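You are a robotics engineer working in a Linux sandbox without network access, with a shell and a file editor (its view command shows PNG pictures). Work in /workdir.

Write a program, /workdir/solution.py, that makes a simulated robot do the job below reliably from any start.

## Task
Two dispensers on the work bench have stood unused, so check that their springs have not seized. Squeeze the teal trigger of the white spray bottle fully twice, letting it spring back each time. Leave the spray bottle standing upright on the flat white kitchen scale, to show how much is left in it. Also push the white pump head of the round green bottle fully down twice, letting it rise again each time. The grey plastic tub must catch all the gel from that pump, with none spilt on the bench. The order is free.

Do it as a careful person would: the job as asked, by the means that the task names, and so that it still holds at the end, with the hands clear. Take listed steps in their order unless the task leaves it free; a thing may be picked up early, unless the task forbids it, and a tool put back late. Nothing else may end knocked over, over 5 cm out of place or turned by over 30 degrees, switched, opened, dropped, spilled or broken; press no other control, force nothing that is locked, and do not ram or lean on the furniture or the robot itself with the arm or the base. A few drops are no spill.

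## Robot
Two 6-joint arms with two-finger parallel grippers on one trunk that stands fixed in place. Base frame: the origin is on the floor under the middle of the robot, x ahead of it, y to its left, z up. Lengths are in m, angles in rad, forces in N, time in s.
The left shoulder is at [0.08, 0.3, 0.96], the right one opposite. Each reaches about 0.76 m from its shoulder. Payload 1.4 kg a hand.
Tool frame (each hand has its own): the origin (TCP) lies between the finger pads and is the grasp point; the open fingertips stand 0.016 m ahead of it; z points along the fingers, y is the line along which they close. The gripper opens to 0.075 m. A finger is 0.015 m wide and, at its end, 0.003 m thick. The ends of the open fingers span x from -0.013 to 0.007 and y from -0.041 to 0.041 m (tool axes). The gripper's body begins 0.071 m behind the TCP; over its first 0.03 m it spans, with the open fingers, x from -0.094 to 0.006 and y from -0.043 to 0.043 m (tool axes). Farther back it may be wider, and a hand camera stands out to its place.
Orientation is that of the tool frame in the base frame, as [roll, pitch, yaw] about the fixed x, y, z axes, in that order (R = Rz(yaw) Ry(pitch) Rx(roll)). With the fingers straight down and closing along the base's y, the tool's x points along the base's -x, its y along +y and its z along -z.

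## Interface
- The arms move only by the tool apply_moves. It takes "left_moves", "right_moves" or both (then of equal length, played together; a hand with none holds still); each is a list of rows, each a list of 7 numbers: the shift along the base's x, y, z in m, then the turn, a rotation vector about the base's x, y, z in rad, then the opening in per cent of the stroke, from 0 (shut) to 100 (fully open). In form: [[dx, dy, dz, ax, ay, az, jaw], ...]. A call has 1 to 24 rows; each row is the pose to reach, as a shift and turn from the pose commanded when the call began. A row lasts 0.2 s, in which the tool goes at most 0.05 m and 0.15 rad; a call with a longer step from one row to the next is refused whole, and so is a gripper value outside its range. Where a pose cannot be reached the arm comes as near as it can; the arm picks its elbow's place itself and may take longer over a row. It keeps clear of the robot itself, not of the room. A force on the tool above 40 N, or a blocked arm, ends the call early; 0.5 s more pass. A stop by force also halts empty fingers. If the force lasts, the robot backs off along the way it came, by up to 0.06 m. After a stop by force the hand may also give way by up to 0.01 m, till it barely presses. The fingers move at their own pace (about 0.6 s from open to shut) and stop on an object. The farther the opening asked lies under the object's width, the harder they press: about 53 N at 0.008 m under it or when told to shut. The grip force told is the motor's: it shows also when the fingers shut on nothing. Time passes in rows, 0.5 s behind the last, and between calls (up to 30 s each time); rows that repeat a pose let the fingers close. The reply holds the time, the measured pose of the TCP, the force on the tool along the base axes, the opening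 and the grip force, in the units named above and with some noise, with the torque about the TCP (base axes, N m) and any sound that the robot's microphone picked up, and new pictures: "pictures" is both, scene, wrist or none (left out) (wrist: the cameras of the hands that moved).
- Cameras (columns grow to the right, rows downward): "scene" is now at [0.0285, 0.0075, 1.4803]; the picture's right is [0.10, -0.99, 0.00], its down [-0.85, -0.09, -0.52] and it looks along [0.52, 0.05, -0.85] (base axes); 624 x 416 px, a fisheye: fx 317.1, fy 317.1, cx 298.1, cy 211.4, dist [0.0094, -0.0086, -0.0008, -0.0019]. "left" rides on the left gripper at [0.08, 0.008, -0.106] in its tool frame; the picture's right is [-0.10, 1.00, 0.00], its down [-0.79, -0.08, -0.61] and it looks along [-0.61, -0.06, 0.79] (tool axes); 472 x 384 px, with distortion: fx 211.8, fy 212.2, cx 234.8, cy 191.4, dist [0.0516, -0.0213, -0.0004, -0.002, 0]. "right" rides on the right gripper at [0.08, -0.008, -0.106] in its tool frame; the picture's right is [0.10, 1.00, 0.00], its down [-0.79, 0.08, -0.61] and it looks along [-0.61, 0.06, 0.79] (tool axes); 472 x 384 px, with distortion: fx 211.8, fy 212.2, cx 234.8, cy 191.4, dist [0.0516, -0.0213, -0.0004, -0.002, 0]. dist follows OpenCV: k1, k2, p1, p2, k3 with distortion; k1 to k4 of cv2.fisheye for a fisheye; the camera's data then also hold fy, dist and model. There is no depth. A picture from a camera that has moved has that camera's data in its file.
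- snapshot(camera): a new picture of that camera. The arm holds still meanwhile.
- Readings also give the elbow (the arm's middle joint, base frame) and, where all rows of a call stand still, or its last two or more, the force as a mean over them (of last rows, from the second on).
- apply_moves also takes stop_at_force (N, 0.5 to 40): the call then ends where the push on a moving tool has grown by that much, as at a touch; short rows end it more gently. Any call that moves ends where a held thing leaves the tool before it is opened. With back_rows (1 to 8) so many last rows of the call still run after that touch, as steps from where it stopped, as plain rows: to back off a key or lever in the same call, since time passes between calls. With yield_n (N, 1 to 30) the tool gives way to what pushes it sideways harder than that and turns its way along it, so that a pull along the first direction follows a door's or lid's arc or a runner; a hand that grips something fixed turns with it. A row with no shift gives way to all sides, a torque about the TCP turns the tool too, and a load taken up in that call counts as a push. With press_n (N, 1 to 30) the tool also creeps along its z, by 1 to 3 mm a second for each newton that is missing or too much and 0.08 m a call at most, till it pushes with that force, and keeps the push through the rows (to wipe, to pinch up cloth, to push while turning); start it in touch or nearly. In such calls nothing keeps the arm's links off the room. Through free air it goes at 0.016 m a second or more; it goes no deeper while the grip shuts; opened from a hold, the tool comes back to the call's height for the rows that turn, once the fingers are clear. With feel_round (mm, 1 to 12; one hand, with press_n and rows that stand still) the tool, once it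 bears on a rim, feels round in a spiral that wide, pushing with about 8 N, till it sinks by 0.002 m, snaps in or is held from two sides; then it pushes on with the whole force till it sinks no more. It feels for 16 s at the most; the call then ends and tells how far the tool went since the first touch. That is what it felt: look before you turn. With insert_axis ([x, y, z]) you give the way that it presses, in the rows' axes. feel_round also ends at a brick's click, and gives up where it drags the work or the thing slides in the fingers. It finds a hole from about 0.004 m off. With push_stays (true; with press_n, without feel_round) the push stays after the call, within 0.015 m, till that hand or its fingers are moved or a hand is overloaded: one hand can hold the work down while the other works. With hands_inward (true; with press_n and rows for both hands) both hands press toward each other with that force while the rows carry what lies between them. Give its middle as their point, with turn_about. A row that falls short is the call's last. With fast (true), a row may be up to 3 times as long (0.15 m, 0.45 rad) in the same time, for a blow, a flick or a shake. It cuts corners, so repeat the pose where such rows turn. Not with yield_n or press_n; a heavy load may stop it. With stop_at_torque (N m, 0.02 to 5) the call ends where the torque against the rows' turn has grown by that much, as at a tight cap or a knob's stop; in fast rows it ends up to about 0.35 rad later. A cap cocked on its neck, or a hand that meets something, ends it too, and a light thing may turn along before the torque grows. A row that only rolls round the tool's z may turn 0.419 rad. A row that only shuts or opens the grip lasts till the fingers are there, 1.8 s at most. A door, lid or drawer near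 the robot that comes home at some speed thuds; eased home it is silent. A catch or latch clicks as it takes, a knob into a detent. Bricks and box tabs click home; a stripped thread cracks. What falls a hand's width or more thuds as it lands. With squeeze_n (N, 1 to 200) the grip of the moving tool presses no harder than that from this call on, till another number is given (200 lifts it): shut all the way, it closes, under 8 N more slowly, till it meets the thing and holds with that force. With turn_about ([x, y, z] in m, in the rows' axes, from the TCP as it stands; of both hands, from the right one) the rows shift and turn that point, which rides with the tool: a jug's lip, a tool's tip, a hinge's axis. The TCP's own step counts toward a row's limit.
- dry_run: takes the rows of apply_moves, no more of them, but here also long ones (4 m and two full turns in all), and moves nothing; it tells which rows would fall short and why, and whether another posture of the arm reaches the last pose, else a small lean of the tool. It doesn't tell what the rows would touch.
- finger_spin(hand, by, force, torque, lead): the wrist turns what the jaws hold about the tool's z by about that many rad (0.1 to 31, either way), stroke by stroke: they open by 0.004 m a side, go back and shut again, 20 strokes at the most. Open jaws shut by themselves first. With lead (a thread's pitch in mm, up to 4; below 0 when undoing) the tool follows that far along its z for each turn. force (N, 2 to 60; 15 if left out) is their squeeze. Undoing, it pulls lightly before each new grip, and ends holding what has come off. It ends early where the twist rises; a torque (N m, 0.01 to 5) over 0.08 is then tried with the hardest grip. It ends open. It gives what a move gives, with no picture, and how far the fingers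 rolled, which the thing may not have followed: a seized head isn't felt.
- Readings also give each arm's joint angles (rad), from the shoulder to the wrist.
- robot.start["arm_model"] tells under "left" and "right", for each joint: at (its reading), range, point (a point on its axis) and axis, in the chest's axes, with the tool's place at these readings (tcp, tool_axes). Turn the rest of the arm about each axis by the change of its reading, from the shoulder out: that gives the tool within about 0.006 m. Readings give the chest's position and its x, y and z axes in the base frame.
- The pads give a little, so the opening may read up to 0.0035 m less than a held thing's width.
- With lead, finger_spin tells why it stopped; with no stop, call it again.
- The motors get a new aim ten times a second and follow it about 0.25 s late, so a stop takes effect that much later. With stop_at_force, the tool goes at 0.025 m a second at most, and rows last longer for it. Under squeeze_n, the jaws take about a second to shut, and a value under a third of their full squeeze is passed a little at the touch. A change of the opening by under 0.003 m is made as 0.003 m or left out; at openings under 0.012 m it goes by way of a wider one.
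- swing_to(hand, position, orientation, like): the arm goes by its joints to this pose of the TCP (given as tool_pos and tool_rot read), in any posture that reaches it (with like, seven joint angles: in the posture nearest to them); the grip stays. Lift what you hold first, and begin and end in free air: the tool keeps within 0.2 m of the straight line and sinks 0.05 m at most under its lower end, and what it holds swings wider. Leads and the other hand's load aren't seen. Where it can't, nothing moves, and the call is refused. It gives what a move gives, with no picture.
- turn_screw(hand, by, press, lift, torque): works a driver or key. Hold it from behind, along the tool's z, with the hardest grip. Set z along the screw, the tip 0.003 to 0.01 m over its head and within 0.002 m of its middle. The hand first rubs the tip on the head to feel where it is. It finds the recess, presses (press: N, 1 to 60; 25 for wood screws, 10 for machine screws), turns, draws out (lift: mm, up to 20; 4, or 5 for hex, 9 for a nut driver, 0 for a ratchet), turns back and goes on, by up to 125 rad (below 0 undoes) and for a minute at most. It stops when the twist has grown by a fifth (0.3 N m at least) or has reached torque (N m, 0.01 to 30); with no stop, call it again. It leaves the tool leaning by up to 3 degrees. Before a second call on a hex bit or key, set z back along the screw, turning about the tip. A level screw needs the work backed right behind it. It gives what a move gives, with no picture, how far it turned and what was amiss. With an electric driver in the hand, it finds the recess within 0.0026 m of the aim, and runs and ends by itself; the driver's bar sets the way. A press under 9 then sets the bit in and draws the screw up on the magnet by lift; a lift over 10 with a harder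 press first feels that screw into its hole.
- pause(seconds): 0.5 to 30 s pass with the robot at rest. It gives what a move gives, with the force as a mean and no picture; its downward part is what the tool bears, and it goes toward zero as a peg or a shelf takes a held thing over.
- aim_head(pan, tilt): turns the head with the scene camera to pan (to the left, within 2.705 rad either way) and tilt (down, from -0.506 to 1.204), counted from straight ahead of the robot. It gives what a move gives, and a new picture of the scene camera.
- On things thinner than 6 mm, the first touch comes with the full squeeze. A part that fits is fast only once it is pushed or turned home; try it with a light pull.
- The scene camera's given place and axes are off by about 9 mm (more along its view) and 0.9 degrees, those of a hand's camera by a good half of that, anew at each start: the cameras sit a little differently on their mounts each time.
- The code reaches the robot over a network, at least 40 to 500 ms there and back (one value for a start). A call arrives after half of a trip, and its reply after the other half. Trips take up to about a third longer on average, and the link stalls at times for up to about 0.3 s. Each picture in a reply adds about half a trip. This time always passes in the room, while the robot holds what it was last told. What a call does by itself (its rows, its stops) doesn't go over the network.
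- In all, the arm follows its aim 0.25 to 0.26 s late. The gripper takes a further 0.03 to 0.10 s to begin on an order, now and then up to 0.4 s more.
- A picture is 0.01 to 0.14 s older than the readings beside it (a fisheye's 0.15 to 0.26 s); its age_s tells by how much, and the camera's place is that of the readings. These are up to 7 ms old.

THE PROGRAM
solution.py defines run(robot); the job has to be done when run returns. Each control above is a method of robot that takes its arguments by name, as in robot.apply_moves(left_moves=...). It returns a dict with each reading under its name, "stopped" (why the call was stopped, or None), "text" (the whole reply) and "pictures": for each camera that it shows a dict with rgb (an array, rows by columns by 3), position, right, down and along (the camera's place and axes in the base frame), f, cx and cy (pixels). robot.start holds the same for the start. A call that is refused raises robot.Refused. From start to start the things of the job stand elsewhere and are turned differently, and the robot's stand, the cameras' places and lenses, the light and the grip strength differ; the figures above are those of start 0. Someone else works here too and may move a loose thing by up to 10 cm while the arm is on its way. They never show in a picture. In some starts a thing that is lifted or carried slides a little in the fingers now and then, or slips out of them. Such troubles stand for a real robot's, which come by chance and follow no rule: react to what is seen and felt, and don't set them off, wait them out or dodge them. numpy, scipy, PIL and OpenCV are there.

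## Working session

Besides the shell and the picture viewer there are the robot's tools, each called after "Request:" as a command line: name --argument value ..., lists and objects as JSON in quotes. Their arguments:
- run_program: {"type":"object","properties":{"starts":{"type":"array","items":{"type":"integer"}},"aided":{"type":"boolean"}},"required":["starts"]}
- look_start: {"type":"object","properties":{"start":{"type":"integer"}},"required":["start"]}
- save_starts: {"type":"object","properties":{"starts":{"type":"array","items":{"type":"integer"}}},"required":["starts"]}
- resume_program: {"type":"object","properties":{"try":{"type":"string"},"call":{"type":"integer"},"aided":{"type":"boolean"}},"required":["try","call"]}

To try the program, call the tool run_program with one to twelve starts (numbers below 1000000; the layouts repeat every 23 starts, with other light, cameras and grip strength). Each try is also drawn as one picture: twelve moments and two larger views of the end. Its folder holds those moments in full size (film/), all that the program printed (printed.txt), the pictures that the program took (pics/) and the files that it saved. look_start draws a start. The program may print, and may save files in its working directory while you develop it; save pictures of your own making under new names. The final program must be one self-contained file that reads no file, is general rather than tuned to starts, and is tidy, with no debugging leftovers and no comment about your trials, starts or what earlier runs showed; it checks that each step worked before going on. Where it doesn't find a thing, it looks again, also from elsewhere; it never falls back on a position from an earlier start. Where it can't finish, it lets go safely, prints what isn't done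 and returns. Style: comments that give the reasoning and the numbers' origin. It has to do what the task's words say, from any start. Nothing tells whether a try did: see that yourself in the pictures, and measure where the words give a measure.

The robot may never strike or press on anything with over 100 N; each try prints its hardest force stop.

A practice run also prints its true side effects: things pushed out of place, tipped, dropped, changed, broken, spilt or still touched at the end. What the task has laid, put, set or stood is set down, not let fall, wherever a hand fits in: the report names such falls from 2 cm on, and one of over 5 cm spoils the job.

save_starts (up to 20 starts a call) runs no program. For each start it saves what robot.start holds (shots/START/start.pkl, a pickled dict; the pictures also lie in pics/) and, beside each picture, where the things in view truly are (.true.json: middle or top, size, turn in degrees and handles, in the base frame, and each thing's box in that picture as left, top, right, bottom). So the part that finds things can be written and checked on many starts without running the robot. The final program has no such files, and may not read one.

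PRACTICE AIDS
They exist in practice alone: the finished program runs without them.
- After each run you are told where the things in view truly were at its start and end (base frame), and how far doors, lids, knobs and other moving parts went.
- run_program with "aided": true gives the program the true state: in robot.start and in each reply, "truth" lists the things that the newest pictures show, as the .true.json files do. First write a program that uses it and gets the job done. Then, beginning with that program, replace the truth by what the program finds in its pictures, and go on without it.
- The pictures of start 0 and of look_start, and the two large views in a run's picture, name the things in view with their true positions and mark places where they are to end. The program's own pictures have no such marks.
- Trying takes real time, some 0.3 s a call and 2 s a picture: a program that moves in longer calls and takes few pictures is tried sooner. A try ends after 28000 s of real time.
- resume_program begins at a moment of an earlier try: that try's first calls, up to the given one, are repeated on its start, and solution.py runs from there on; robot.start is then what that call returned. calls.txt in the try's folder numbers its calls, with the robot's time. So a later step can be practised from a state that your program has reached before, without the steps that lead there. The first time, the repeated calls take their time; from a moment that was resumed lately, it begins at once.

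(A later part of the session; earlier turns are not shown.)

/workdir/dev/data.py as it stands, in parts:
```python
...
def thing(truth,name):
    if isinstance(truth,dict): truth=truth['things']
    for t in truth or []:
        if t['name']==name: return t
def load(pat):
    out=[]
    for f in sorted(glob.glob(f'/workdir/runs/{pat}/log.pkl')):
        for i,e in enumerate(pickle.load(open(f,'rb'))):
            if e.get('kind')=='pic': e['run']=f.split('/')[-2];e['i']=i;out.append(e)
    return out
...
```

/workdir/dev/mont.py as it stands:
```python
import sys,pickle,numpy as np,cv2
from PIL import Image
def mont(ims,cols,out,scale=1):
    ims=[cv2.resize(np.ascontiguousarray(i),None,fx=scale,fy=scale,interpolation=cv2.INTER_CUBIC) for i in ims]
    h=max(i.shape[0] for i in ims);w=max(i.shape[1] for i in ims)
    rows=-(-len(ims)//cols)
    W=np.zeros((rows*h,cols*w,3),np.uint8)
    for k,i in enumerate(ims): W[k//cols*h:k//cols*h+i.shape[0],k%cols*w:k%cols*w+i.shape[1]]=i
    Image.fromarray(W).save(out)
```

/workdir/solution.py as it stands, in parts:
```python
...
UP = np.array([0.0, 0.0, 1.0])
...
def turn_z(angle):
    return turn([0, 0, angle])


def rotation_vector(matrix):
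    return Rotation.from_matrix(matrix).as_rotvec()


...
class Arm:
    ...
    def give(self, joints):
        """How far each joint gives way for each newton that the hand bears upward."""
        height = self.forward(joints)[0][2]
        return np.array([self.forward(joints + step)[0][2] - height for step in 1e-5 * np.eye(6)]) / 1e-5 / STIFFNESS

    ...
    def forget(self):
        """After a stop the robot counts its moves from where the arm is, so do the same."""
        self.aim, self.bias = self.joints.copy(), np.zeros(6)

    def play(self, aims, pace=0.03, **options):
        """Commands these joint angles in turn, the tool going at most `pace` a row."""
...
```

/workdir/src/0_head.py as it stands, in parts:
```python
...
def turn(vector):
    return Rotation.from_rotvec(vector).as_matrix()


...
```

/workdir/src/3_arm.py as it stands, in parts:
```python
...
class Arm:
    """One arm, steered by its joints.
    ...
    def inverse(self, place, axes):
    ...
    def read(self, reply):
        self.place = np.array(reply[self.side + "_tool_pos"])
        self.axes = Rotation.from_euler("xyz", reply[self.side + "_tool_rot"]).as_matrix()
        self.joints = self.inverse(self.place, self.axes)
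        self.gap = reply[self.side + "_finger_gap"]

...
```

View /workdir/m.png

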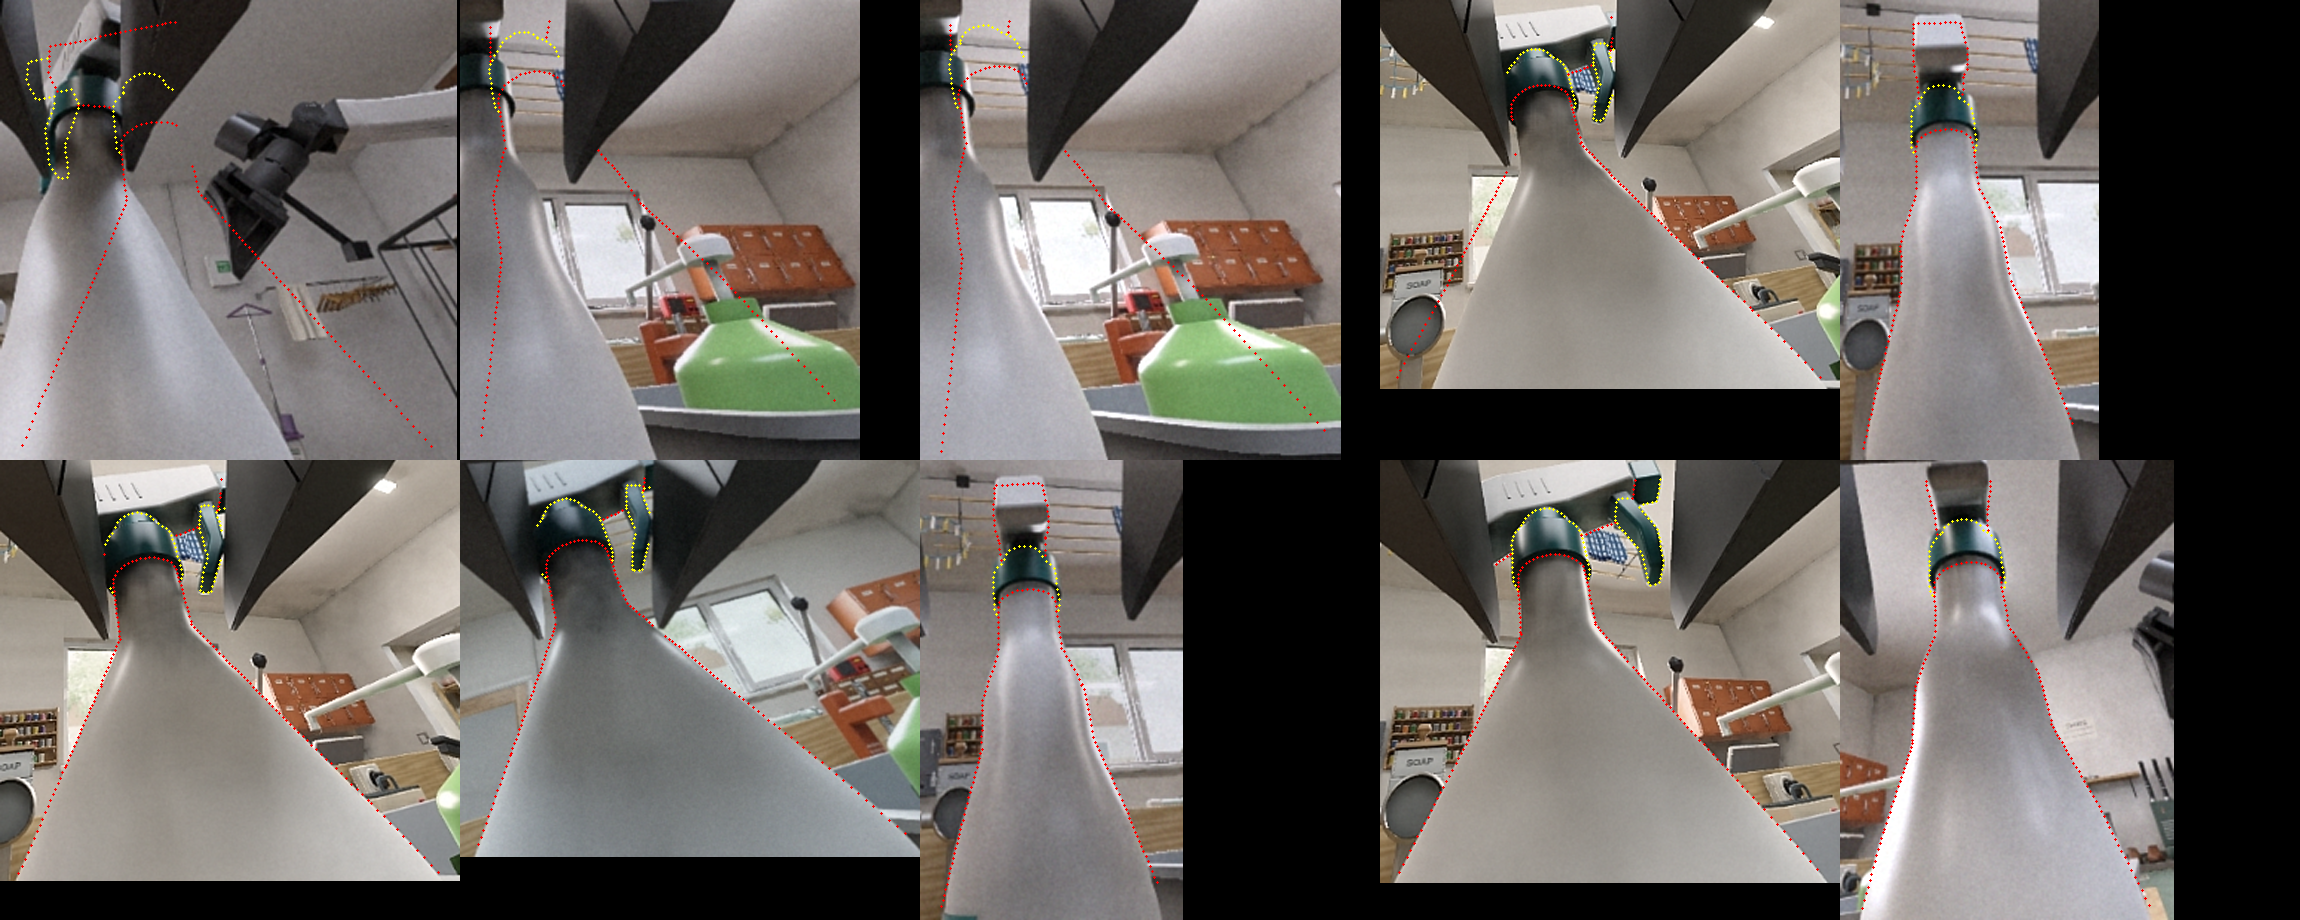

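```bash
cd /workdir/dev; cat > t_lag.py <<'E'
from lib import *
import pickle,sys
exec(open('/workdir/src/3_arm.py').read())
run,side,a,b=sys.argv[1],sys.argv[2],int(sys.argv[3]),int(sys.argv[4])
import glob
f=glob.glob(f'/workdir/runs/{run}*/log.pkl')[0]
L=pickle.load(open(f,'rb'));s=pickle.load(open('/workdir/shots/%s/start.pkl'%f.split('start')[1].split('/')[0],'rb'))
class Rb: start=s
arm=Arm(Rb,side);p,R=arm.place,arm.axes
np.set_printoptions(precision=3)
last=None
for e in L:
    if e['kind']!='move': continue
    r=e['res'];q=np.array(r[side+'_tool_pos'])
    o='right' if side=='left' else 'left'
    moved=last is None and side=='left' or last is not None and np.linalg.norm(np.array(r[o+'_tool_pos'])-last)<1e-3
    last=np.array(r[o+'_tool_pos'])
    if not moved: continue
    row=np.array(e['rows'][-1]);p=p+row[:3];R=turn(row[3:6])@R;arm.read(r)
    if a<=e['n']<=b: print(e['n'],'q',arm.joints,'lag',arm.inverse(p,R)-arm.joints,'z %.3f'%arm.place[2],r[side+'_ft_force'],r[side+'_finger_gap'],r[side+'_grasp_force'],bool(r['stopped']))
    if r['stopped']: p,R=arm.place,arm.axes
E
python t_lag.py 016 left 143 155; python t_lag.py 016 left 210 258; ls ../runs/016_start1 ../runs/012_start1; grep -n "lift\|weigh" e1[0-3].py | head
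```

```text
143 q [-0.204  0.493  1.664 -0.585 -1.326 -0.01 ] lag [ 0.55   0.515 -1.423  3.128  0.082  2.199] z 1.063 [-6.7, 1.8, 0.3] 0.075 0.1 False
145 q [-0.212  0.492  1.647 -0.528 -1.319  0.027] lag [ 0.552  0.499 -1.407  3.056  0.069  2.144] z 1.063 [-0.1, 1.2, -1.7] 0.075 0.0 False
147 q [-0.218  0.487  1.648 -0.479 -1.305  0.067] lag [ 0.556  0.492 -1.407  2.976  0.055  2.067] z 1.059 [3.9, 0.9, -1.3] 0.075 0.0 False
148 q [-0.218  0.487  1.647 -0.484 -1.307  0.062] lag [ 0.56   0.49  -1.406  3.01   0.05   2.111] z 1.060 [5.8, -0.6, -1.6] 0.075 0.0 False
150 q [-0.218  0.487  1.654 -0.512 -1.294  0.039] lag [ 0.561  0.491 -1.414  3.038  0.037  2.135] z 1.061 [3.4, 0.3, 0.2] 0.0292 51.0 False
152 q [-0.218  0.486  1.653 -0.505 -1.292  0.043] lag [ 0.561  0.492 -1.413  3.03   0.036  2.131] z 1.061 [2.5, -0.4, -1.3] 0.0453 0.1 False
153 q [-0.033  0.338  1.846 -0.577 -1.327  0.032] lag [ 0.581  0.669 -1.605  3.18   0.102  2.244] z 1.069 [5.2, -0.7, -1.0] 0.0453 0.0 False
154 q [ 0.176 -0.559  1.964  0.661 -0.155  0.086] lag [ 0.82   0.86  -1.18   0.772 -0.422  0.603] z 1.131 [2.4, -1.6, -0.8] 0.0453 0.0 False
210 q [-0.255  0.329  1.956 -0.687 -0.906  0.019] lag [ 0.624 -0.02  -0.558  1.657 -0.352  1.011] z 1.046 [-1.9, 1.2, 2.0] 0.075 0.1 False
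211 q [-0.257  0.327  1.954 -0.681 -0.905  0.019] lag [ 0.623 -0.028 -0.547  1.64  -0.351  1.003] z 1.046 [-0.4, 0.2, 0.9] 0.075 0.0 False
213 q [-0.257  0.327  1.957 -0.686 -0.906  0.018] lag [ 0.623 -0.028 -0.55   1.645 -0.349  1.004] z 1.046 [0.3, -0.2, 1.0] 0.032 51.0 False
215 q [-0.259  0.321  1.947 -0.663 -0.901  0.023] lag [ 0.642 -0.117 -0.55   1.402 -0.455  0.817] z 1.050 [-0.4, 0.0, -11.3] 0.032 51.3 False
216 q [-0.256  0.276  1.878 -0.489 -0.902  0.024] lag [ 0.648 -0.025 -0.705  1.438 -0.467  0.854] z 1.069 [0.3, 1.0, -10.8] 0.032 50.9 False
217 q [-0.258  0.268  1.856 -0.499 -0.904  0.019] lag [ 0.656 -0.072 -0.62   1.262 -0.501  0.73 ] z 1.083 [0.7, -0.3, -11.5] 0.032 50.9 False
218 q [-0.256  0.289  1.878 -0.423 -0.898  0.023] lag [ 0.658 -0.107 -0.611  1.143 -0.511  0.708] z 1.051 [0.9, -0.1, -2.9] 0.0322 50.9 True
219 q [-0.256  0.284  1.868 -0.487 -0.903  0.024] lag [-0.     0.004  0.011  0.064  0.005 -0.   ] z 1.069 [-0.1, 0.8, -2.8] 0.0453 0.7 False
220 q [-0.051  0.094  2.032 -0.592 -1.117  0.008] lag [-0.002 -0.001  0.033  0.141  0.011  0.061] z 1.107 [4.8, -1.0, 1.0] 0.0453 0.1 False
221 q [ 0.174 -0.563  1.958  0.678 -0.152  0.09 ] lag [ 0.028 -0.006  0.078  0.005 -0.006 -0.073] z 1.132 [1.2, -1.6, -2.4] 0.0453 0.1 False
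224 q [ 0.054  0.031  1.777  0.516 -1.174  0.713] lag [-0.011  0.042  0.027  0.056  0.054  0.017] z 1.087 [-2.5, 0.7, -1.6] 0.075 0.1 False
225 q [ 0.059  0.038  1.771  0.528 -1.184  0.718] lag [-0.005  0.043  0.024  0.067  0.063  0.018] z 1.087 [-3.9, -1.7, -2.7] 0.075 0.1 False
227 q [-0.055  0.094  2.057 -0.315 -1.183  0.242] lag [-0.007  0.048  0.005  0.15   0.03   0.073] z 1.059 [-0.3, 1.3, 2.4] 0.075 0.1 False
229 q [-0.137  0.178  2.111 -0.665 -1.122  0.043] lag [-0.008  0.041  0.009  0.145  0.024  0.059] z 1.052 [-0.4, 0.7, 1.8] 0.075 0.1 False
231 q [-0.145  0.174  2.136 -0.7   -1.092  0.026] lag [-0.007  0.022  0.011  0.139  0.021  0.051] z 1.049 [3.1, 0.5, 0.6] 0.075 0.1 False
232 q [-0.142  0.174  2.135 -0.695 -1.093  0.028] lag [-0.006  0.021 -0.001  0.155  0.015  0.056] z 1.049 [-4.3, 1.6, -2.5] 0.075 0.1 False
234 q [-0.237  0.238  2.052 -0.698 -0.993  0.023] lag [-0.009  0.036  0.009  0.108  0.024  0.01 ] z 1.053 [-6.9, 2.7, -0.5] 0.075 0.1 False
235 q [-0.236  0.235  2.056 -0.695 -0.985  0.014] lag [-0.007  0.033  0.021  0.108  0.016  0.013] z 1.052 [1.4, 0.1, 2.3] 0.075 0.1 False
237 q [-0.237  0.24   2.085 -0.73  -0.986  0.013] lag [-0.008  0.042  0.01   0.118  0.02   0.023] z 1.044 [0.2, -0.1, 2.3] 0.075 0.0 False
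239 q [-0.238  0.248  2.081 -0.725 -0.985  0.014] lag [-0.007  0.039  0.003  0.102  0.018  0.011] z 1.042 [-5.3, 1.8, -0.8] 0.075 0.0 False
240 q [-0.237  0.247  2.079 -0.735 -0.986  0.003] lag [-0.008  0.029  0.011  0.106  0.019  0.018] z 1.044 [2.7, -0.8, -0.8] 0.075 0.2 False
242 q [-0.239  0.248  2.081 -0.739 -0.982  0.002] lag [-0.006  0.029  0.01   0.11   0.015  0.019] z 1.044 [-0.7, 0.0, 0.3] 0.0324 51.2 False
244 q [-0.24   0.243  2.059 -0.697 -0.978  0.005] lag [-0.005 -0.046 -0.007  0.027  0.005  0.021] z 1.048 [2.0, 0.0, -9.5] 0.0324 51.0 False
245 q [-0.239  0.184  1.995 -0.538 -0.98   0.006] lag [-0.004 -0.056 -0.017 -0.003  0.001  0.018] z 1.073 [-2.4, 0.3, -10.9] 0.0324 50.9 False
246 q [-0.241  0.183  1.982 -0.558 -0.978 -0.002] lag [-0.003 -0.068 -0.008 -0.02  -0.004  0.025] z 1.082 [7.1, -2.1, -9.3] 0.0324 51.1 False
247 q [-0.238  0.181  1.981 -0.565 -0.985 -0.002] lag [-0.003 -0.072  0.001 -0.018 -0.     0.034] z 1.085 [3.0, -2.0, -8.8] 0.0324 51.2 False
249 q [ 0.236  0.331  1.768 -0.517 -1.11   0.006] lag [ 0.002 -0.033 -0.035  0.058 -0.001  0.069] z 1.092 [-4.5, -1.0, -9.9] 0.0324 51.7 False
250 q [ 0.234  0.35   1.755 -0.514 -1.106  0.008] lag [-0.004 -0.035 -0.034  0.057  0.008  0.066] z 1.088 [-6.7, -1.2, -9.4] 0.0324 50.7 False
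251 q [ 0.233  0.358  1.74  -0.505 -1.107  0.008] lag [-0.003 -0.038 -0.024  0.052  0.007  0.066] z 1.089 [-6.2, -1.1, -9.1] 0.0324 50.9 False
253 q [ 0.232  0.396  1.8   -0.599 -1.109  0.007] lag [0.001 0.02  0.011 0.155 0.015 0.06 ] z 1.061 [-0.9, -0.3, 0.1] 0.0324 51.0 False
254 q [ 0.23   0.396  1.801 -0.599 -1.106  0.006] lag [0.002 0.027 0.001 0.162 0.008 0.06 ] z 1.061 [1.8, 0.4, 0.6] 0.0324 51.2 False
255 q [ 0.231  0.395  1.802 -0.602 -1.108  0.007] lag [ 0.001  0.027 -0.     0.165  0.01   0.059] z 1.061 [1.1, 0.6, -1.0] 0.075 0.2 False
256 q [ 0.231  0.395  1.802 -0.602 -1.108  0.007] lag [ 0.001  0.027 -0.     0.165  0.01   0.059] z 1.061 [0.1, 0.4, -0.1] 0.075 0.2 False
257 q [ 0.435  0.292  1.954 -0.638 -1.306  0.004] lag [ 0.006  0.007 -0.03   0.348  0.004  0.219] z 1.058 [4.8, 1.5, 0.3] 0.075 0.0 False
258 q [ 0.155 -0.562  1.943  0.716 -0.137  0.101] lag [ 0.036  0.002  0.087 -0.002 -0.016 -0.069] z 1.130 [0.0, 2.0, -3.4] 0.075 0.2 False
../runs/012_start1:
calls.txt
film
film.png
log.pkl
pics
printed.txt
solution.py

../runs/016_start1:
calls.txt
film
film.png
log.pkl
pics
printed.txt
solution.py
trace.txt
```

```bash
cd /workdir/dev; cat > t_lag.py <<'E'
from lib import *
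import pickle,sys
exec(open('/workdir/src/3_arm.py').read())
run,side,a,b=sys.argv[1],sys.argv[2],int(sys.argv[3]),int(sys.argv[4])
import glob
f=glob.glob(f'/workdir/runs/{run}*/log.pkl')[0]
L=pickle.load(open(f,'rb'));s=pickle.load(open('/workdir/shots/%s/start.pkl'%f.split('start')[1].split('/')[0],'rb'))
class Rb: start=s
arm=Arm(Rb,side);p,R=arm.place,arm.axes
np.set_printoptions(precision=3)
for e in L:
    if e['kind']!='move' or not(e['n']<8 and e['n'] in(1,3) or e['n']>44): continue
    r=e['res']
    row=np.array(e['rows'][-1]);p=p+row[:3];R=turn(row[3:6])@R;arm.read(r)
    if a<=e['n']<=b: print(e['n'],'q',arm.joints,'lag',arm.inverse(p,R)-arm.joints,'z %.3f'%arm.place[2],r[side+'_ft_force'],r[side+'_finger_gap'],r[side+'_grasp_force'],bool(r['stopped']))
    if r['stopped']: p,R=arm.place,arm.axes
E
python t_lag.py 016 left 210 218; sed -n 1,8p ../runs/016_start1/calls.txt | cut -c1-150; python - <<'E'
import pickle
L=pickle.load(open('/workdir/runs/016_start1/log.pkl','rb'))
print([e for e in L if e['n']==218][0]['res']['text'])
T=[e for e in L if e['n']==214][0]['truth']
for t in (T['things'] if isinstance(T,dict) else T): print(t)
E
```

```text
210 q [-0.255  0.329  1.956 -0.687 -0.906  0.019] lag [ 0.002  0.008  0.01  -0.003 -0.002 -0.003] z 1.046 [-1.9, 1.2, 2.0] 0.075 0.1 False
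211 q [-0.257  0.327  1.954 -0.681 -0.905  0.019] lag [ 0.     0.005  0.012 -0.004  0.001  0.   ] z 1.046 [-0.4, 0.2, 0.9] 0.075 0.0 False
213 q [-0.257  0.327  1.957 -0.686 -0.906  0.018] lag [-0.001  0.005  0.009 -0.     0.003  0.001] z 1.046 [0.3, -0.2, 1.0] 0.032 51.0 False
215 q [-0.259  0.321  1.947 -0.663 -0.901  0.023] lag [ 0.001 -0.054 -0.042 -0.08  -0.006 -0.002] z 1.050 [-0.4, 0.0, -11.3] 0.032 51.3 False
216 q [-0.256  0.276  1.878 -0.489 -0.902  0.024] lag [ 0.001 -0.063 -0.059 -0.123 -0.013 -0.008] z 1.069 [0.3, 1.0, -10.8] 0.032 50.9 False
217 q [-0.258  0.268  1.856 -0.499 -0.904  0.019] lag [-0.001 -0.066 -0.051 -0.155 -0.013 -0.006] z 1.083 [0.7, -0.3, -11.5] 0.032 50.9 False
218 q [-0.256  0.289  1.878 -0.423 -0.898  0.023] lag [-0.001 -0.09  -0.061 -0.248 -0.019 -0.007] z 1.051 [0.9, -0.1, -2.9] 0.0322 50.9 True
1 1.4 s apply_moves
2 1.6 s snapshot
3 4.4 s apply_moves
4 5.8 s apply_moves
5 6.0 s snapshot
6 8.8 s apply_moves
7 10.2 s aim_head
8 10.7 s snapshot
clock: 251.2
left_tool_pos: [0.5108, 0.0481, 1.0511]
left_tool_rot: [-2.337, 1.415, 2.791]
left_ft_force: [0.9, -0.1, -2.9]
left_torque: [-0.09, -0.02, -0.01]
left_finger_gap: 0.0322
left_grasp_force: 50.9
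left_joint angles: [0.257, 0.288, 0.0, 1.878, -0.422, 0.672, -0.024]
left_elbow: [0.152, 0.2759, 1.2128]
right_tool_pos: [0.3566, -0.3302, 1.137]
right_tool_rot: [-3.117, 1.061, -3.116]
right_ft_force: [-0.5, -0.4, -0.1]
right_torque: [0.02, 0.01, 0.02]
right_finger_gap: 0.0
right_grasp_force: 32.6
right_joint angles: [-0.168, -0.548, 0.0, 1.92, 0.714, 1.428, -0.094]
right_elbow: [-0.0561, -0.2801, 1.185]
left joints allow a turn about the tool's z of: [1.92, -2.094]
chest position: [0.0, 0.0002, 0.96]
chest axes: [[1.0, 0.0, -0.0001], [0.0, 1.0, 0.0], [0.0001, 0.0, 1.0]]
head pan, tilt: [0.002, 0.798]
stops so far: 1
stopped in row 1 (left hand): the arm was blocked; the commanded pose is now the measured one
{'name': 'spray bottle trigger', 'centre': [0.539, 0.001, 1.085], 'handles': [[0.542, -0.005, 1.08]], 'moves': 'turns', 'axis': [0.94, 0.35, 0.0], 'pivot': [0.538, 0.005, 1.108], 'now': -0.0, 'shut_open': [0.0, 20.0]}
{'name': 'spray bottle', 'centre': [0.526, 0.036, 0.995], 'size': [0.111, 0.058, 0.27], 'yaw': 111.0, 'tilt': 0, 'foot_top_z': [0.86, 1.13]}
{'name': 'kitchen scale pan', 'top': [0.598, 0.26, 0.878], 'size': [0.146, 0.14], 'yaw': -90.0}
{'name': 'stain gel pump', 'centre': [0.641, -0.15, 1.038], 'handles': [[0.62, -0.15, 1.049]], 'moves': 'slides', 'axis': [0.0, 0.0, -1.0], 'now': -0.0, 'shut_open': [0.0, 0.013]}
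{'name': 'stain gel pump bottle', 'centre': [0.62, -0.15, 0.934], 'size': [0.094, 0.094, 0.141], 'yaw': 90.0, 'tilt': 0, 'foot_top_z': [0.864, 1.005]}
{'name': 'kitchen scale', 'centre': [0.58, 0.26, 0.869], 'size': [0.17, 0.22, 0.018], 'yaw': -90.0, 'tilt': 0, 'foot_top_z': [0.86, 0.878]}
{'name': 'drip tub', 'centre': [0.62, -0.2, 0.91], 'size': [0.34, 0.3, 0.1], 'yaw': 90.0, 'tilt': 0, 'foot_top_z': [0.86, 0.96]}
{'name': 'soap end', 'centre': [0.78, 0.13, 0.867], 'size': [0.043, 0.025, 0.014], 'yaw': 60.0, 'tilt': 0, 'foot_top_z': [0.86, 0.874]}
{'name': 'bobble remover switch', 'centre': [0.886, -0.07, 0.977], 'handles': [[0.885, -0.07, 0.98]], 'moves': 'turns', 'axis': [0.0, 1.0, 0.0], 'pivot': [0.89, -0.07, 0.968], 'now': -0.0, 'shut_open': [0.0, 50.0]}
{'name': 'sponge', 'centre': [0.75, 0.32, 0.876], 'corners': [[0.713, 0.359, 0.863], [0.728, 0.271, 0.863], [0.787, 0.281, 0.863], [0.772, 0.369, 0.877]], 'top_z': 0.892}
{'name': 'bobble remover', 'centre': [0.89, -0.07, 0.914], 'size': [0.06, 0.06, 0.108], 'yaw': -90.0, 'tilt': 0, 'foot_top_z': [0.86, 0.968]}
{'name': 'enamel bowl', 'centre': [0.87, 0.23, 0.888], 'size': [0.132, 0.132, 0.056], 'yaw': 90.0, 'tilt': 0, 'foot_top_z': [0.86, 0.916]}
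```

```bash
cd /workdir/dev; sed -i "s/    if e\['kind'\]!='move' or not(.*/    if e['kind']!='move' or (side=='left')!=(e['n'] in(1,3) or e['n']>44): continue/" t_lag.py; python t_lag.py 016 right 12 40; grep -n "blocked" -r ../runs/*/printed.txt | cut -c1-250 | head -20
```

```text
12 q [-0.029  0.778  1.126 -0.149  1.273  1.257] lag [ 0.006 -0.021 -0.     0.005 -0.007 -0.009] z 1.096 [8.3, 0.1, 1.6] 0.0 32.9 False
13 q [-0.029  0.769  1.128 -0.149  1.273  1.259] lag [ 0.004 -0.018 -0.014  0.023 -0.005 -0.011] z 1.100 [0.4, 0.0, -2.1] 0.0 32.6 False
15 q [-0.028  0.728  1.187 -0.209  1.272  1.287] lag [ 0.006 -0.014  0.005 -0.003 -0.002  0.005] z 1.107 [8.4, -1.1, 1.4] 0.0 32.7 False
16 q [-0.029  0.728  1.19  -0.2    1.275  1.287] lag [ 0.006  0.002  0.006 -0.018 -0.002  0.011] z 1.106 [-5.0, 0.0, -1.8] 0.0 32.7 False
19 q [-0.029  0.776  1.266 -0.325  1.28   1.286] lag [ 0.005  0.071  0.052  0.068 -0.033 -0.029] z 1.067 [4.0, -1.1, 11.6] 0.0 32.5 False
21 q [-0.027  0.792  1.291 -0.352  1.274  1.288] lag [ 0.003  0.134  0.089  0.152 -0.051 -0.078] z 1.052 [2.3, -0.4, 21.8] 0.0 32.5 False
22 q [-0.027  0.796  1.295 -0.353  1.272  1.285] lag [ 0.003  0.158  0.103  0.183 -0.058 -0.093] z 1.049 [4.4, 0.4, 23.4] 0.0 32.7 False
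24 q [-0.027  0.789  1.311 -0.371  1.264  1.295] lag [ 0.003  0.168  0.09   0.204 -0.051 -0.105] z 1.049 [3.0, -0.1, 24.6] 0.0 32.2 False
26 q [-0.03   0.741  1.192 -0.21   1.271  1.296] lag [ 0.006 -0.021  0.    -0.016  0.002  0.013] z 1.100 [-1.3, 0.7, -3.1] 0.0 32.5 False
27 q [-0.028  0.73   1.201 -0.219  1.27   1.295] lag [ 0.006 -0.011  0.008 -0.029  0.007  0.018] z 1.103 [7.4, -1.1, 1.0] 0.0 32.5 False
29 q [-0.029  0.728  1.21  -0.253  1.278  1.315] lag [ 0.005 -0.012  0.007 -0.012  0.004  0.01 ] z 1.105 [3.5, -0.9, 1.0] 0.0 32.5 False
31 q [-0.028  0.77   1.283 -0.348  1.284  1.299] lag [ 0.004  0.071  0.047  0.07  -0.032 -0.028] z 1.067 [0.3, 0.2, 10.7] 0.0 32.7 False
33 q [-0.027  0.784  1.298 -0.356  1.278  1.295] lag [ 0.003  0.135  0.094  0.137 -0.048 -0.072] z 1.055 [-0.1, -0.2, 21.3] 0.0 32.5 False
34 q [-0.028  0.795  1.307 -0.38   1.282  1.304] lag [ 0.004  0.151  0.104  0.188 -0.06  -0.097] z 1.049 [5.2, 0.4, 25.2] 0.0 32.0 False
36 q [-0.027  0.795  1.304 -0.364  1.28   1.298] lag [ 0.003  0.154  0.109  0.176 -0.059 -0.094] z 1.048 [-0.9, -0.3, 24.4] 0.0 32.0 False
38 q [-0.029  0.736  1.219 -0.242  1.284  1.32 ] lag [ 0.006 -0.024 -0.013 -0.004 -0.009  0.004] z 1.097 [5.8, 0.6, -1.5] 0.0 32.2 False
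39 q [-0.028  0.733  1.214 -0.277  1.273  1.325] lag [ 0.004 -0.021 -0.003  0.009 -0.004 -0.004] z 1.103 [6.3, -0.9, -0.8] 0.0 32.3 False
40 q [-0.028  0.725  1.217 -0.257  1.278  1.325] lag [ 0.003 -0.018  0.002  0.017  0.003 -0.011] z 1.105 [7.0, -0.5, -0.4] 0.0 32.6 False
../runs/004_start11/printed.txt:10:STOP stopped in row 5 (right hand): the arm was blocked (hand on something outside); the commanded pose is now the measured one
../runs/004_start11/printed.txt:13:STOP stopped in row 9 (right hand): the arm was blocked (hand on something outside); the commanded pose is now the measured one
../runs/004_start11/printed.txt:15:STOP stopped in row 15 (right hand): the arm was blocked (hand on something outside); the commanded pose is now the measured one
../runs/004_start11/printed.txt:17:STOP stopped in row 17 (right hand): the arm was blocked (hand on something outside); the commanded pose is now the measured one
../runs/004_start11/printed.txt:19:STOP stopped in row 19 (right hand): the arm was blocked (hand on something outside); the commanded pose is now the measured one
../runs/004_start11/printed.txt:21:STOP stopped in row 22 (right hand): the arm was blocked (hand on something outside); the commanded pose is now the measured one
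../runs/004_start11/printed.txt:23:STOP stopped in row 14 (right hand): the arm was blocked (hand on something outside); the commanded pose is now the measured one
../runs/004_start11/printed.txt:25:STOP stopped in row 14 (right hand): the arm was blocked (hand on something outside); the commanded pose is now the measured one
../runs/004_start11/printed.txt:27:STOP stopped in row 13 (right hand): the arm was blocked (hand on something outside); the commanded pose is now the measured one
../runs/005_start11/printed.txt:10:stopped in row 12 (right hand): the arm was blocked (hand on something outside); the commanded pose is now the measured one ['clock: 21.8', 'stops so far: 1', 'stopped in row 12 (right hand): the arm was blocked (ha
../runs/005_start11/printed.txt:41:STOP stopped in row 1 (right hand): the arm was blocked (hand on something outside); the commanded pose is now the measured one
../runs/006_start11/printed.txt:39:STOP stopped in row 3 (right hand): the arm was blocked (hand on something outside); the commanded pose is now the measured one
../runs/006_start11/printed.txt:45:STOP stopped in row 5 (right hand): the arm was blocked (hand on something outside); the commanded pose is now the measured one
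../runs/006_start11/printed.txt:51:STOP stopped in row 6 (right hand): the arm was blocked (hand on something outside); the commanded pose is now the measured one
../runs/007_start11/printed.txt:20:A17 rows 1 dt 1.4 F [-0.2  0.  -0.8] p [0.52  0.47  0.878] lag [-0.09  -0.033 -0.093] [0.11  0.064 0.263] stopped in row 1 (left hand): the arm was blocked (hand on s
../runs/007_start11/printed.txt:23:B rows 22 dt 5.5 F [-1.   0.4  3. ] p [0.516 0.47  0.873] lag [-0.115 -0.044 -0.107] [0.129 0.111 0.276] stopped in row 22 (left hand): the arm was blocked (hand on 
../runs/008_start11/printed.txt:18:A22 rows 1 dt 1.6 F [2.9 0.  3.8] p [ 0.619 -0.151  1.049] lag [-0.019 -0.011 -0.143] [ 0.147  0.082  0.246 -0.184] stopped in row 1 (right hand): the arm was blocked (hand on  0.0015
../runs/009_start1/printed.txt:6:STOP stopped in row 1 (right hand): the arm was blocked; the commanded pose is now the measured one
../runs/009_start1/printed.txt:26:STOP stopped in row 4 (right hand): the arm was blocked (forearm on something outside); the commanded pose is now the measured one
../runs/010_start1/printed.txt:6:STOP stopped in row 1 (right hand): the arm was blocked; the commanded pose is now the measured one
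```

```bash
cd /workdir; cat > dev/e14.py <<'E'
def run(robot):
    np.set_printoptions(precision=3,suppress=True,linewidth=200)
    arm=Arm.__new__(Arm);arm.robot,arm.side,arm.outward=robot,'left',1
    arm.shoulder=np.array([.06,.3,.96]);arm.jaw,arm.load=0,0.;arm.read(robot.start);arm.forget()
    arm.aim=arm.aim+[-.001,.005,.009,0,.003,.001]
    def go(aim,tag,n=1):
        try: arm.play([aim]*n,pace=.02)
        except Setback as e:
            print(tag,'STOP',e,'q',arm.joints,'aim',aim);return False
        print(tag,'q',arm.joints,'lag',arm.aim-arm.joints,'z %.3f'%arm.place[2]);return True
    p,R=arm.place,arm.axes
    for F,dz in((4,.01),(7,.02),(8,.04),(8,.04),(8,.04)):
        q=arm.inverse(p+dz*UP,R)
        if not go(q+F*arm.give(q),'F%d'%F): return
    for k in range(1,12):
        q=arm.inverse(p+.04*UP,turn_z(.1*k)@R)
        if not go(q+8*arm.give(q),'turn %d'%k): return
        if not go(arm.aim+[0,0,0,-.003,0,0],'   again',2): return
E
cat src/[0-3]_*.py dev/e14.py > solution.py
```

```text
(no output)
```

Request:
resume_program --try "016_start1" --call 213

```text
start 1: the program ran to its end; ended at 255 s after 9 calls; force stops 0; side effects: spray is still touched; picture: runs/017_start1/film.png
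truly, at the start (base frame, m): spray bottle middle [0.511, 0.033, 0.995], turned 171.0 degrees; kitchen scale pan top [0.598, 0.26, 0.878], turned -90.0 degrees; stain gel pump middle [0.642, -0.15, 1.038], slid to -0.0 (shut 0.0, open 0.013); kitchen scale middle [0.58, 0.26, 0.869], turned -90.0 degrees; drip tub middle [0.62, -0.2, 0.91], turned 90.0 degrees; stain gel pump bottle middle [0.62, -0.15, 0.934], turned 90.0 degrees; sponge middle [0.75, 0.32, 0.876]; soap end middle [0.78, 0.13, 0.867], turned 60.0 degrees; face cloth middle [0.58, 0.679, 0.863], its own corners [[0.671, 0.572, 0.863], [0.688, 0.768, 0.863], [0.492, 0.783, 0.863], [0.472, 0.59, 0.864]], 100% lying open
truly, at the end (base frame, m): spray bottle trigger middle [0.55, 0.01, 1.085], turned to -0.0 degrees (shut 0.0, open 20.0); spray bottle middle [0.522, 0.043, 0.997], turned 123.0 degrees; stain gel pump middle [0.641, -0.15, 1.038], slid to -0.0 (shut 0.0, open 0.013); stain gel pump bottle middle [0.62, -0.15, 0.934], turned 90.0 degrees; kitchen scale middle [0.58, 0.26, 0.869], turned -90.0 degrees; drip tub middle [0.62, -0.2, 0.91], turned 90.0 degrees; soap end middle [0.81, 0.06, 0.863], turned 110.0 degrees; bobble remover middle [0.89, -0.07, 0.914], turned -90.0 degrees; enamel bowl middle [0.87, 0.23, 0.888], turned 90.0 degrees
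truly, parts that move: stain gel pump slides from 0 (shut) to 13 (open) mm: -0 at the start, -0 to 12 on the way, -0 at the end; spray bottle trigger turns from 0 (shut) to 20 (open) degrees: -0 at the start, -0 to -0 on the way, -0 at the end
F4 q [-0.256  0.325  1.948 -0.674 -0.908  0.022] lag [-0.    -0.039 -0.033 -0.043 -0.    -0.004] z 1.049
F7 q [-0.254  0.317  1.926 -0.615 -0.904  0.023] lag [-0.003 -0.064 -0.049 -0.117 -0.005 -0.005] z 1.051
F8 q [-0.255  0.287  1.872 -0.548 -0.904  0.019] lag [-0.001 -0.067 -0.051 -0.124 -0.006 -0.001] z 1.076
F8 q [-0.255  0.287  1.872 -0.544 -0.903  0.019] lag [-0.001 -0.067 -0.051 -0.128 -0.006 -0.001] z 1.076
F8 q [-0.256  0.287  1.87  -0.541 -0.903  0.02 ] lag [-0.001 -0.067 -0.049 -0.131 -0.006 -0.002] z 1.076
turn 1 q [-0.278  0.246  1.902 -0.548 -0.784  0.018] lag [-0.007 -0.07  -0.025 -0.154  0.003 -0.005] z 1.083
   again q [-0.279  0.245  1.904 -0.547 -0.782  0.017] lag [-0.005 -0.07  -0.027 -0.158  0.001 -0.004] z 1.082
turn 2 q [-0.311  0.205  1.953 -0.557 -0.651  0.01 ] lag [-0.005 -0.069 -0.029 -0.169  0.002 -0.001] z 1.082
   again STOP the left arm was stopped: stopped in row 2 (left hand): the arm was blocked; the commanded pose is now the measured one q [-0.314  0.216  1.973 -0.474 -0.641  0.015] aim [-0.317  0.136  1.924 -0.729 -0.648  0.009]
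```

```bash
cd /workdir/dev; python - <<'E'
import pickle,glob,numpy as np
from data import thing
for f in sorted(glob.glob('/workdir/runs/01[0-5]*/log.pkl')+glob.glob('/workdir/runs/009*/log.pkl')):
    L=pickle.load(open(f,'rb'));v=[];c=None
    for e in L:
        t=thing(e.get('truth'),'stain gel pump') if isinstance(e,dict) and e.get('truth') else None
        if t: v.append(round(t['now']*1000,1));c=t['handles'][0]
    print(f.split('/')[-2],c and c[:2],[x for x in v if x>.5])
E
cut -c1-170 ../runs/012_start1/printed.txt | head -40; cut -c1-170 ../runs/013_start7/printed.txt | head -20
```

```text
009_start0 [0.57, -0.15] [2.0, 3.9, 5.9, 7.6, 9.3, 10.3, 11.3, 12.4, 13.0, 7.1, 2.7, 3.8]
009_start1 [0.597, -0.117] []
009_start2 [0.52, -0.15] [1.6, 3.5, 5.1, 7.2, 9.2, 10.6, 12.2, 13.0, 7.0, 13.0]
009_start3 [0.57, -0.15] [1.6, 3.6, 5.5, 7.5, 9.3, 11.1, 12.7, 13.0, 7.6, 13.0]
010_start0 [0.57, -0.15] [2.4, 4.2, 5.9, 7.5, 9.0, 10.3, 11.0, 12.5, 13.0, 7.8, 13.0]
010_start1 [0.615, -0.146] [3.7, 4.6, 6.6, 8.0, 8.9, 10.8, 11.8, 12.8, 1.2, 0.7, 10.8]
011_start0 [0.57, -0.15] [7.2, 11.0, 6.4, 2.8, 6.3, 2.6, 6.5, 2.3, 6.6, 2.5, 6.3, 3.0]
011_start1 [0.602, -0.152] [8.9, 1.7, 9.1, 0.7, 8.4, 0.6, 8.2, 0.8, 8.0, 3.6, 9.3, 1.6]
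012_start1 [0.605, -0.149] []
012_start2 [0.52, -0.15] []
013_start1 [0.618, -0.151] [8.0, 11.6, 11.6, 7.5, 12.2, 12.3]
013_start10 [0.52, -0.2] [5.1, 13.0, 13.0, 4.7, 13.0, 13.0]
013_start12 [0.57, -0.15] [7.1, 13.0, 13.0, 6.3, 13.0, 13.0]
013_start4 [0.62, -0.2] [5.3, 11.6, 12.3, 4.6, 11.2, 12.1]
013_start5 [0.57, -0.2] [6.3, 13.0, 13.0, 6.2, 13.0, 13.0]
013_start6 [0.57, -0.15] [5.0, 12.0, 12.5, 4.6, 12.3, 13.0]
013_start7 [0.57, -0.1] [5.4, 11.4, 11.9, 4.7, 11.5, 11.9]
013_start8 [0.57, -0.15] [7.1, 13.0, 13.0, 6.5, 13.0, 13.0]
013_start9 [0.62, -0.2] [10.3, 13.0, 13.0, 8.3, 13.0, 13.0]
015_start0 None []
[-0.037  1.023  0.873 -0.102  1.412  1.35 ] [ 0.    -6.639 -3.822 -5.436  3.786  4.397]
8 [ 7.4 -1.6 13. ] [ 1.5 -0.1  0.1] lag [ 0.011  0.065  0.08   0.047 -0.074 -0.031] cart 0.068 rot 0.173
14 [ 1.4 -1.8 16.8] [ 1.5  0.2 -6.4] lag [ 0.01   0.106  0.101  0.069 -0.095 -0.049] cart 0.100 rot 0.244
17 [ 4.7 -2.  19.5] [  1.3   0.1 -10.3] lag [ 0.011  0.129  0.104  0.081 -0.103 -0.057] cart 0.115 rot 0.276
18 [-1.  -1.2 21.9] [  0.8   0.3 -12. ] lag [ 0.01   0.139  0.094  0.11  -0.107 -0.073] cart 0.120 rot 0.290
19 [ 1.5 -1.5 22.6] [  0.9   0.2 -14.2] lag [ 0.01   0.145  0.098  0.105 -0.11  -0.069] cart 0.124 rot 0.298
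20 [ 2.8 -0.4 24.3] [ -0.2   0.3 -15.6] lag [ 0.01   0.162  0.076  0.143 -0.111 -0.085] cart 0.129 rot 0.314
21 [-2.5 -1.6 22.9] [ -0.2   0.3 -16.7] lag [ 0.01   0.166  0.088  0.127 -0.116 -0.079] cart 0.134 rot 0.323
22 [-3.2 -1.5 24.6] [  0.1   0.4 -17.7] lag [ 0.01   0.17   0.094  0.134 -0.12  -0.085] cart 0.139 rot 0.334
23 [-4.7  0.5 25.2] [ -0.2   0.3 -19.3] lag [ 0.01   0.179  0.086  0.15  -0.122 -0.089] cart 0.143 rot 0.348
   RESET stopped (right hand): the arm was blocked (hand on something outside); the commanded pose is now the measured one [-9.3  0.1  4. ] elbow: [0.3, -0.3089, 1.106]
chest position: [-0.0001, 0.0003, 0.96]
chest axes: [[1.0, 0.0, 0.0], [0.0, 1.0, -0.0001], [0.0, 0.0001, 1.0]]
head pan, tilt: [0.457, 0.724]
stops so far: 1
stopped (right hand): the arm was blocked (hand on something outside); the commanded pose is now the measured one
up [-2.955 -1.672 48.   ]
-0.0
[-0.035  0.818  1.238 -0.3    1.18   1.4  ] [ 0.    -6.646 -4.237 -9.419  3.132  4.389]
8 [-1.  -0.8 11.8] [0.  0.7 7.7] lag [-0.005  0.066  0.064  0.098 -0.018 -0.05 ] cart 0.069 rot 0.185
14 [ 1.4 -0.7 17.8] [1.2 0.1 0.6] lag [-0.004  0.099  0.097  0.151 -0.038 -0.072] cart 0.104 rot 0.285
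17 [-1.   2.  19.9] [ 1.3 -0.6 -3.3] lag [-0.003  0.116  0.111  0.182 -0.052 -0.085] cart 0.121 rot 0.337
18 [-0.5 -0.7 20.2] [ 1.3  0.1 -5.8] lag [-0.004  0.12   0.115  0.189 -0.055 -0.09 ] cart 0.126 rot 0.348
19 [ 2.4 -1.4 21.6] [ 1.1  1.  -7.6] lag [-0.005  0.125  0.116  0.206 -0.058 -0.099] cart 0.131 rot 0.364
20 [ 1.8  0.7 22.7] [ 1.   0.1 -8.7] lag [-0.004  0.132  0.122  0.206 -0.063 -0.097] cart 0.137 rot 0.380
21 [ 3.9  0.1 23.8] [  1.1  -0.1 -10.2] lag [-0.003  0.137  0.124  0.225 -0.067 -0.1  ] cart 0.142 rot 0.402
22 [ 2.1 -0.7 23.4] [  0.9   0.6 -10.4] lag [-0.005  0.149  0.123  0.232 -0.064 -0.101] cart 0.148 rot 0.418
23 [-2.1  0.7 24.3] [  1.7  -1.1 -11.9] lag [-0.002  0.153  0.129  0.237 -0.067 -0.104] cart 0.153 rot 0.431
24 [ 5.3  0.4 26.5] [  1.7  -0.  -12.7] lag [-0.004  0.159  0.134  0.238 -0.068 -0.107] cart 0.159 rot 0.442
STOP stopped in row 1 (right hand): the arm was blocked (hand on something outside); the commanded pose is now the measured one
up [-1.359 -0.52  48.6  ]
-0.0
pump [ 0.57  -0.1    1.049] moved [0. 0. 0.]
12 0.0054 [-0.5 -0.1 12.5] [  3.2   0.1 -11.4] lag [ 0.     0.079  0.057  0.091 -0.028 -0.035] gap 0.0 [0.57, -0.1, 0.934] 0
F 24.8 0.0114 [-2.5 -0.1 23.5] [  3.2  -0.1 -24.5] lag [ 0.001  0.151  0.103  0.205 -0.078 -0.093] gap 0.0 [0.57, -0.1, 0.934] 0
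open 0.0119 [-2.3  0.  24.6] [  3.3  -0.3 -22.6] lag [ 0.001  0.154  0.105  0.204 -0.077 -0.09 ] gap 0.0056 [0.57, -0.1, 0.934] 0
up -0.0
12 0.0047 [-0.3 -0.1 11.2] [  2.8  -0.7 -10.5] lag [-0.     0.071  0.048  0.087 -0.027 -0.038] gap 0.0 [0.57, -0.1, 0.934] 0
F 26.3 0.0115 [-1.8 -0.3 23.4] [  2.4   0.  -25.2] lag [-0.002  0.155  0.097  0.206 -0.078 -0.094] gap 0.0 [0.57, -0.1, 0.934] 0
open 0.0119 [-1.2 -0.1 24. ] [  2.8  -0.3 -23. ] lag [-0.001  0.154  0.103  0.213 -0.083 -0.098] gap 0.0056 [0.57, -0.1, 0.934] 0
up -0.0
bottle moved? [0. 0. 0.]
bottle [0.533 0.075 1.068] 355.0 az -5.0 axial
([0.533, 0.075, 0.995], 175.0)
([0.533, 0.075, 0.995], 175.0)
([0.533, 0.075, 0.995], 175.0)
```

```bash
cd /workdir; cat > dev/e15.py <<'E'
def run(robot):
    np.set_printoptions(precision=3,suppress=True,linewidth=200)
    arm=Arm.__new__(Arm);arm.robot,arm.side,arm.outward=robot,'right',-1
    arm.shoulder=np.array([.06,-.3,.96]);arm.jaw,arm.load=0,0.;arm.read(robot.start);arm.forget()
    arm.aim=arm.aim+[0.003,0.134,0.089,0.152,-0.051,-0.078]
    base=arm.aim.copy();g=-arm.give(arm.joints);q0=arm.joints.copy()
    def now():
        T=robot.snapshot(camera='right')['truth'];T=T['things'] if isinstance(T,dict) else T
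        return [t['now'] for t in T if t['name']=='stain gel pump'],[(t['centre'],t['tilt']) for t in T if t['name']=='stain gel pump bottle']
    def go(F,tag):
        try: arm.play([base+f*g for f in F],pace=.049)
        except Setback as e:
            print(tag,F,'STOP',e,now());return False
        print(tag,F,'lag',arm.aim-arm.joints,now());return True
    for pulse in([9,3,3],[11,3,3],[9,9,3,3],[11,11,3,3]):
        go([-12,-12],'back');go([0,3,3],'static')
        go(pulse,'pulse')
E
cat src/[0-3]_*.py dev/e15.py > solution.py
```

```text
(no output)
```

Request:
resume_program --try "016_start1" --call 21 --aided true

```text
start 1: the program ran to its end; ended at 48 s after 24 calls; force stops 0; side effects: dosing stain was pressed out of turn; dosing stain is still touched; picture: runs/018_start1/film.png
truly, at the start (base frame, m): spray bottle middle [0.511, 0.033, 0.995], turned 171.0 degrees; kitchen scale pan top [0.598, 0.26, 0.878], turned -90.0 degrees; stain gel pump middle [0.642, -0.15, 1.038], slid to -0.0 (shut 0.0, open 0.013); kitchen scale middle [0.58, 0.26, 0.869], turned -90.0 degrees; drip tub middle [0.62, -0.2, 0.91], turned 90.0 degrees; stain gel pump bottle middle [0.62, -0.15, 0.934], turned 90.0 degrees; sponge middle [0.75, 0.32, 0.876]; soap end middle [0.78, 0.13, 0.867], turned 60.0 degrees; face cloth middle [0.58, 0.679, 0.863], its own corners [[0.671, 0.572, 0.863], [0.688, 0.768, 0.863], [0.492, 0.783, 0.863], [0.472, 0.59, 0.864]], 100% lying open
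truly, at the end (base frame, m): spray bottle middle [0.511, 0.033, 0.995], turned 171.0 degrees; kitchen scale pan top [0.598, 0.26, 0.878], turned -90.0 degrees; stain gel pump middle [0.641, -0.15, 1.035], slid to 0.0025 (shut 0.0, open 0.013); stain gel pump bottle middle [0.62, -0.15, 0.934], turned 90.0 degrees; drip tub middle [0.62, -0.2, 0.91], turned 90.0 degrees; bobble remover middle [0.89, -0.07, 0.914], turned -90.0 degrees; kitchen scale middle [0.58, 0.26, 0.869], turned -90.0 degrees; soap end middle [0.81, 0.06, 0.863], turned 110.0 degrees; knitted wool mat middle [0.928, -0.228, 0.863], its own corners [[1.019, -0.325, 0.863], [1.011, -0.128, 0.863], [0.842, -0.133, 0.863], [0.85, -0.33, 0.863]], 100% lying open; soap end middle [0.78, 0.13, 0.867], turned 60.0 degrees
truly, parts that move: stain gel pump slides from 0 (shut) to 13 (open) mm: -0 at the start, -0 to 11.8 on the way, 2.5 at the end; bobble remover switch turns from 0 (shut) to 50 (open) degrees: -0 at the start, -0 to -0 on the way, -0 at the end
back [-12, -12] lag [ 0.003  0.076  0.05   0.067 -0.026 -0.046] ([0.0051], [([0.62, -0.15, 0.934], 0)])
static [0, 3, 3] lag [ 0.002  0.156  0.088  0.183 -0.05  -0.094] ([0.0114], [([0.62, -0.15, 0.934], 0)])
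pulse [9, 3, 3] lag [ 0.004  0.155  0.087  0.184 -0.053 -0.093] ([0.0118], [([0.62, -0.15, 0.934], 0)])
back [-12, -12] lag [ 0.004  0.08   0.032  0.101 -0.021 -0.053] ([0.0062], [([0.62, -0.15, 0.934], 0)])
static [0, 3, 3] lag [ 0.005  0.159  0.081  0.192 -0.049 -0.095] ([0.0112], [([0.62, -0.15, 0.934], 0)])
pulse [11, 3, 3] lag [ 0.004  0.153  0.094  0.169 -0.054 -0.087] ([0.0115], [([0.62, -0.15, 0.934], 0)])
back [-12, -12] lag [ 0.004  0.074  0.047  0.077 -0.029 -0.051] ([0.005], [([0.62, -0.15, 0.934], 0)])
static [0, 3, 3] lag [ 0.005  0.15   0.095  0.178 -0.06  -0.094] ([0.0117], [([0.62, -0.15, 0.934], 0)])
pulse [9, 9, 3, 3] lag [ 0.003  0.155  0.082  0.195 -0.055 -0.105] ([0.0118], [([0.62, -0.15, 0.934], 0)])
back [-12, -12] lag [ 0.004  0.083  0.035  0.08  -0.022 -0.048] ([0.0055], [([0.62, -0.15, 0.934], 0)])
static [0, 3, 3] lag [ 0.003  0.159  0.081  0.188 -0.05  -0.099] ([0.0115], [([0.62, -0.15, 0.934], 0)])
pulse [11, 11, 3, 3] STOP the right arm was stopped: stopped in row 5 (right hand): the arm was blocked (hand on something outside); the commanded pose is now the measured one ([0.0025], [([0.62, -0.15, 0.934], 0)])
```

```bash
cd /workdir; cat > dev/e15.py <<'E'
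def run(robot):
    np.set_printoptions(precision=3,suppress=True,linewidth=200)
    arm=Arm.__new__(Arm);arm.robot,arm.side,arm.outward=robot,'right',-1
    arm.shoulder=np.array([.06,-.3,.96]);arm.jaw,arm.load=0,0.;arm.read(robot.start);arm.forget()
    arm.aim=arm.aim+[0.003,0.134,0.089,0.152,-0.051,-0.078]
    base=arm.aim.copy();g=-arm.give(arm.joints);q0=arm.joints.copy()
    def now():
        T=robot.snapshot(camera='right')['truth'];T=T['things'] if isinstance(T,dict) else T
        return [t['now'] for t in T if t['name']=='stain gel pump'],[(t['centre'],t['tilt']) for t in T if t['name']=='stain gel pump bottle']
    def go(F,tag,fast=False):
        aims=[base+f*g for f in F]
        if fast:
            (p0,r0),*poses=map(arm.forward,[arm.aim]+aims)
            rows=[[*map(float,p-p0),*map(float,rotation_vector(r@r0.T)),0] for p,r in poses];print(np.round(rows,3))
            r=robot.apply_moves(right_moves=rows,fast=True);arm.read(r);arm.aim=aims[-1];print(r['stopped'],r['clock'])
        else: arm.play(aims,pace=.049)
        print(tag,F,'lag',arm.aim-arm.joints,now());return True
    go([-20,-20],'back');go([3,3,3],'fast',True)
E
cat src/[0-3]_*.py dev/e15.py > solution.py
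```

```text
(no output)
```

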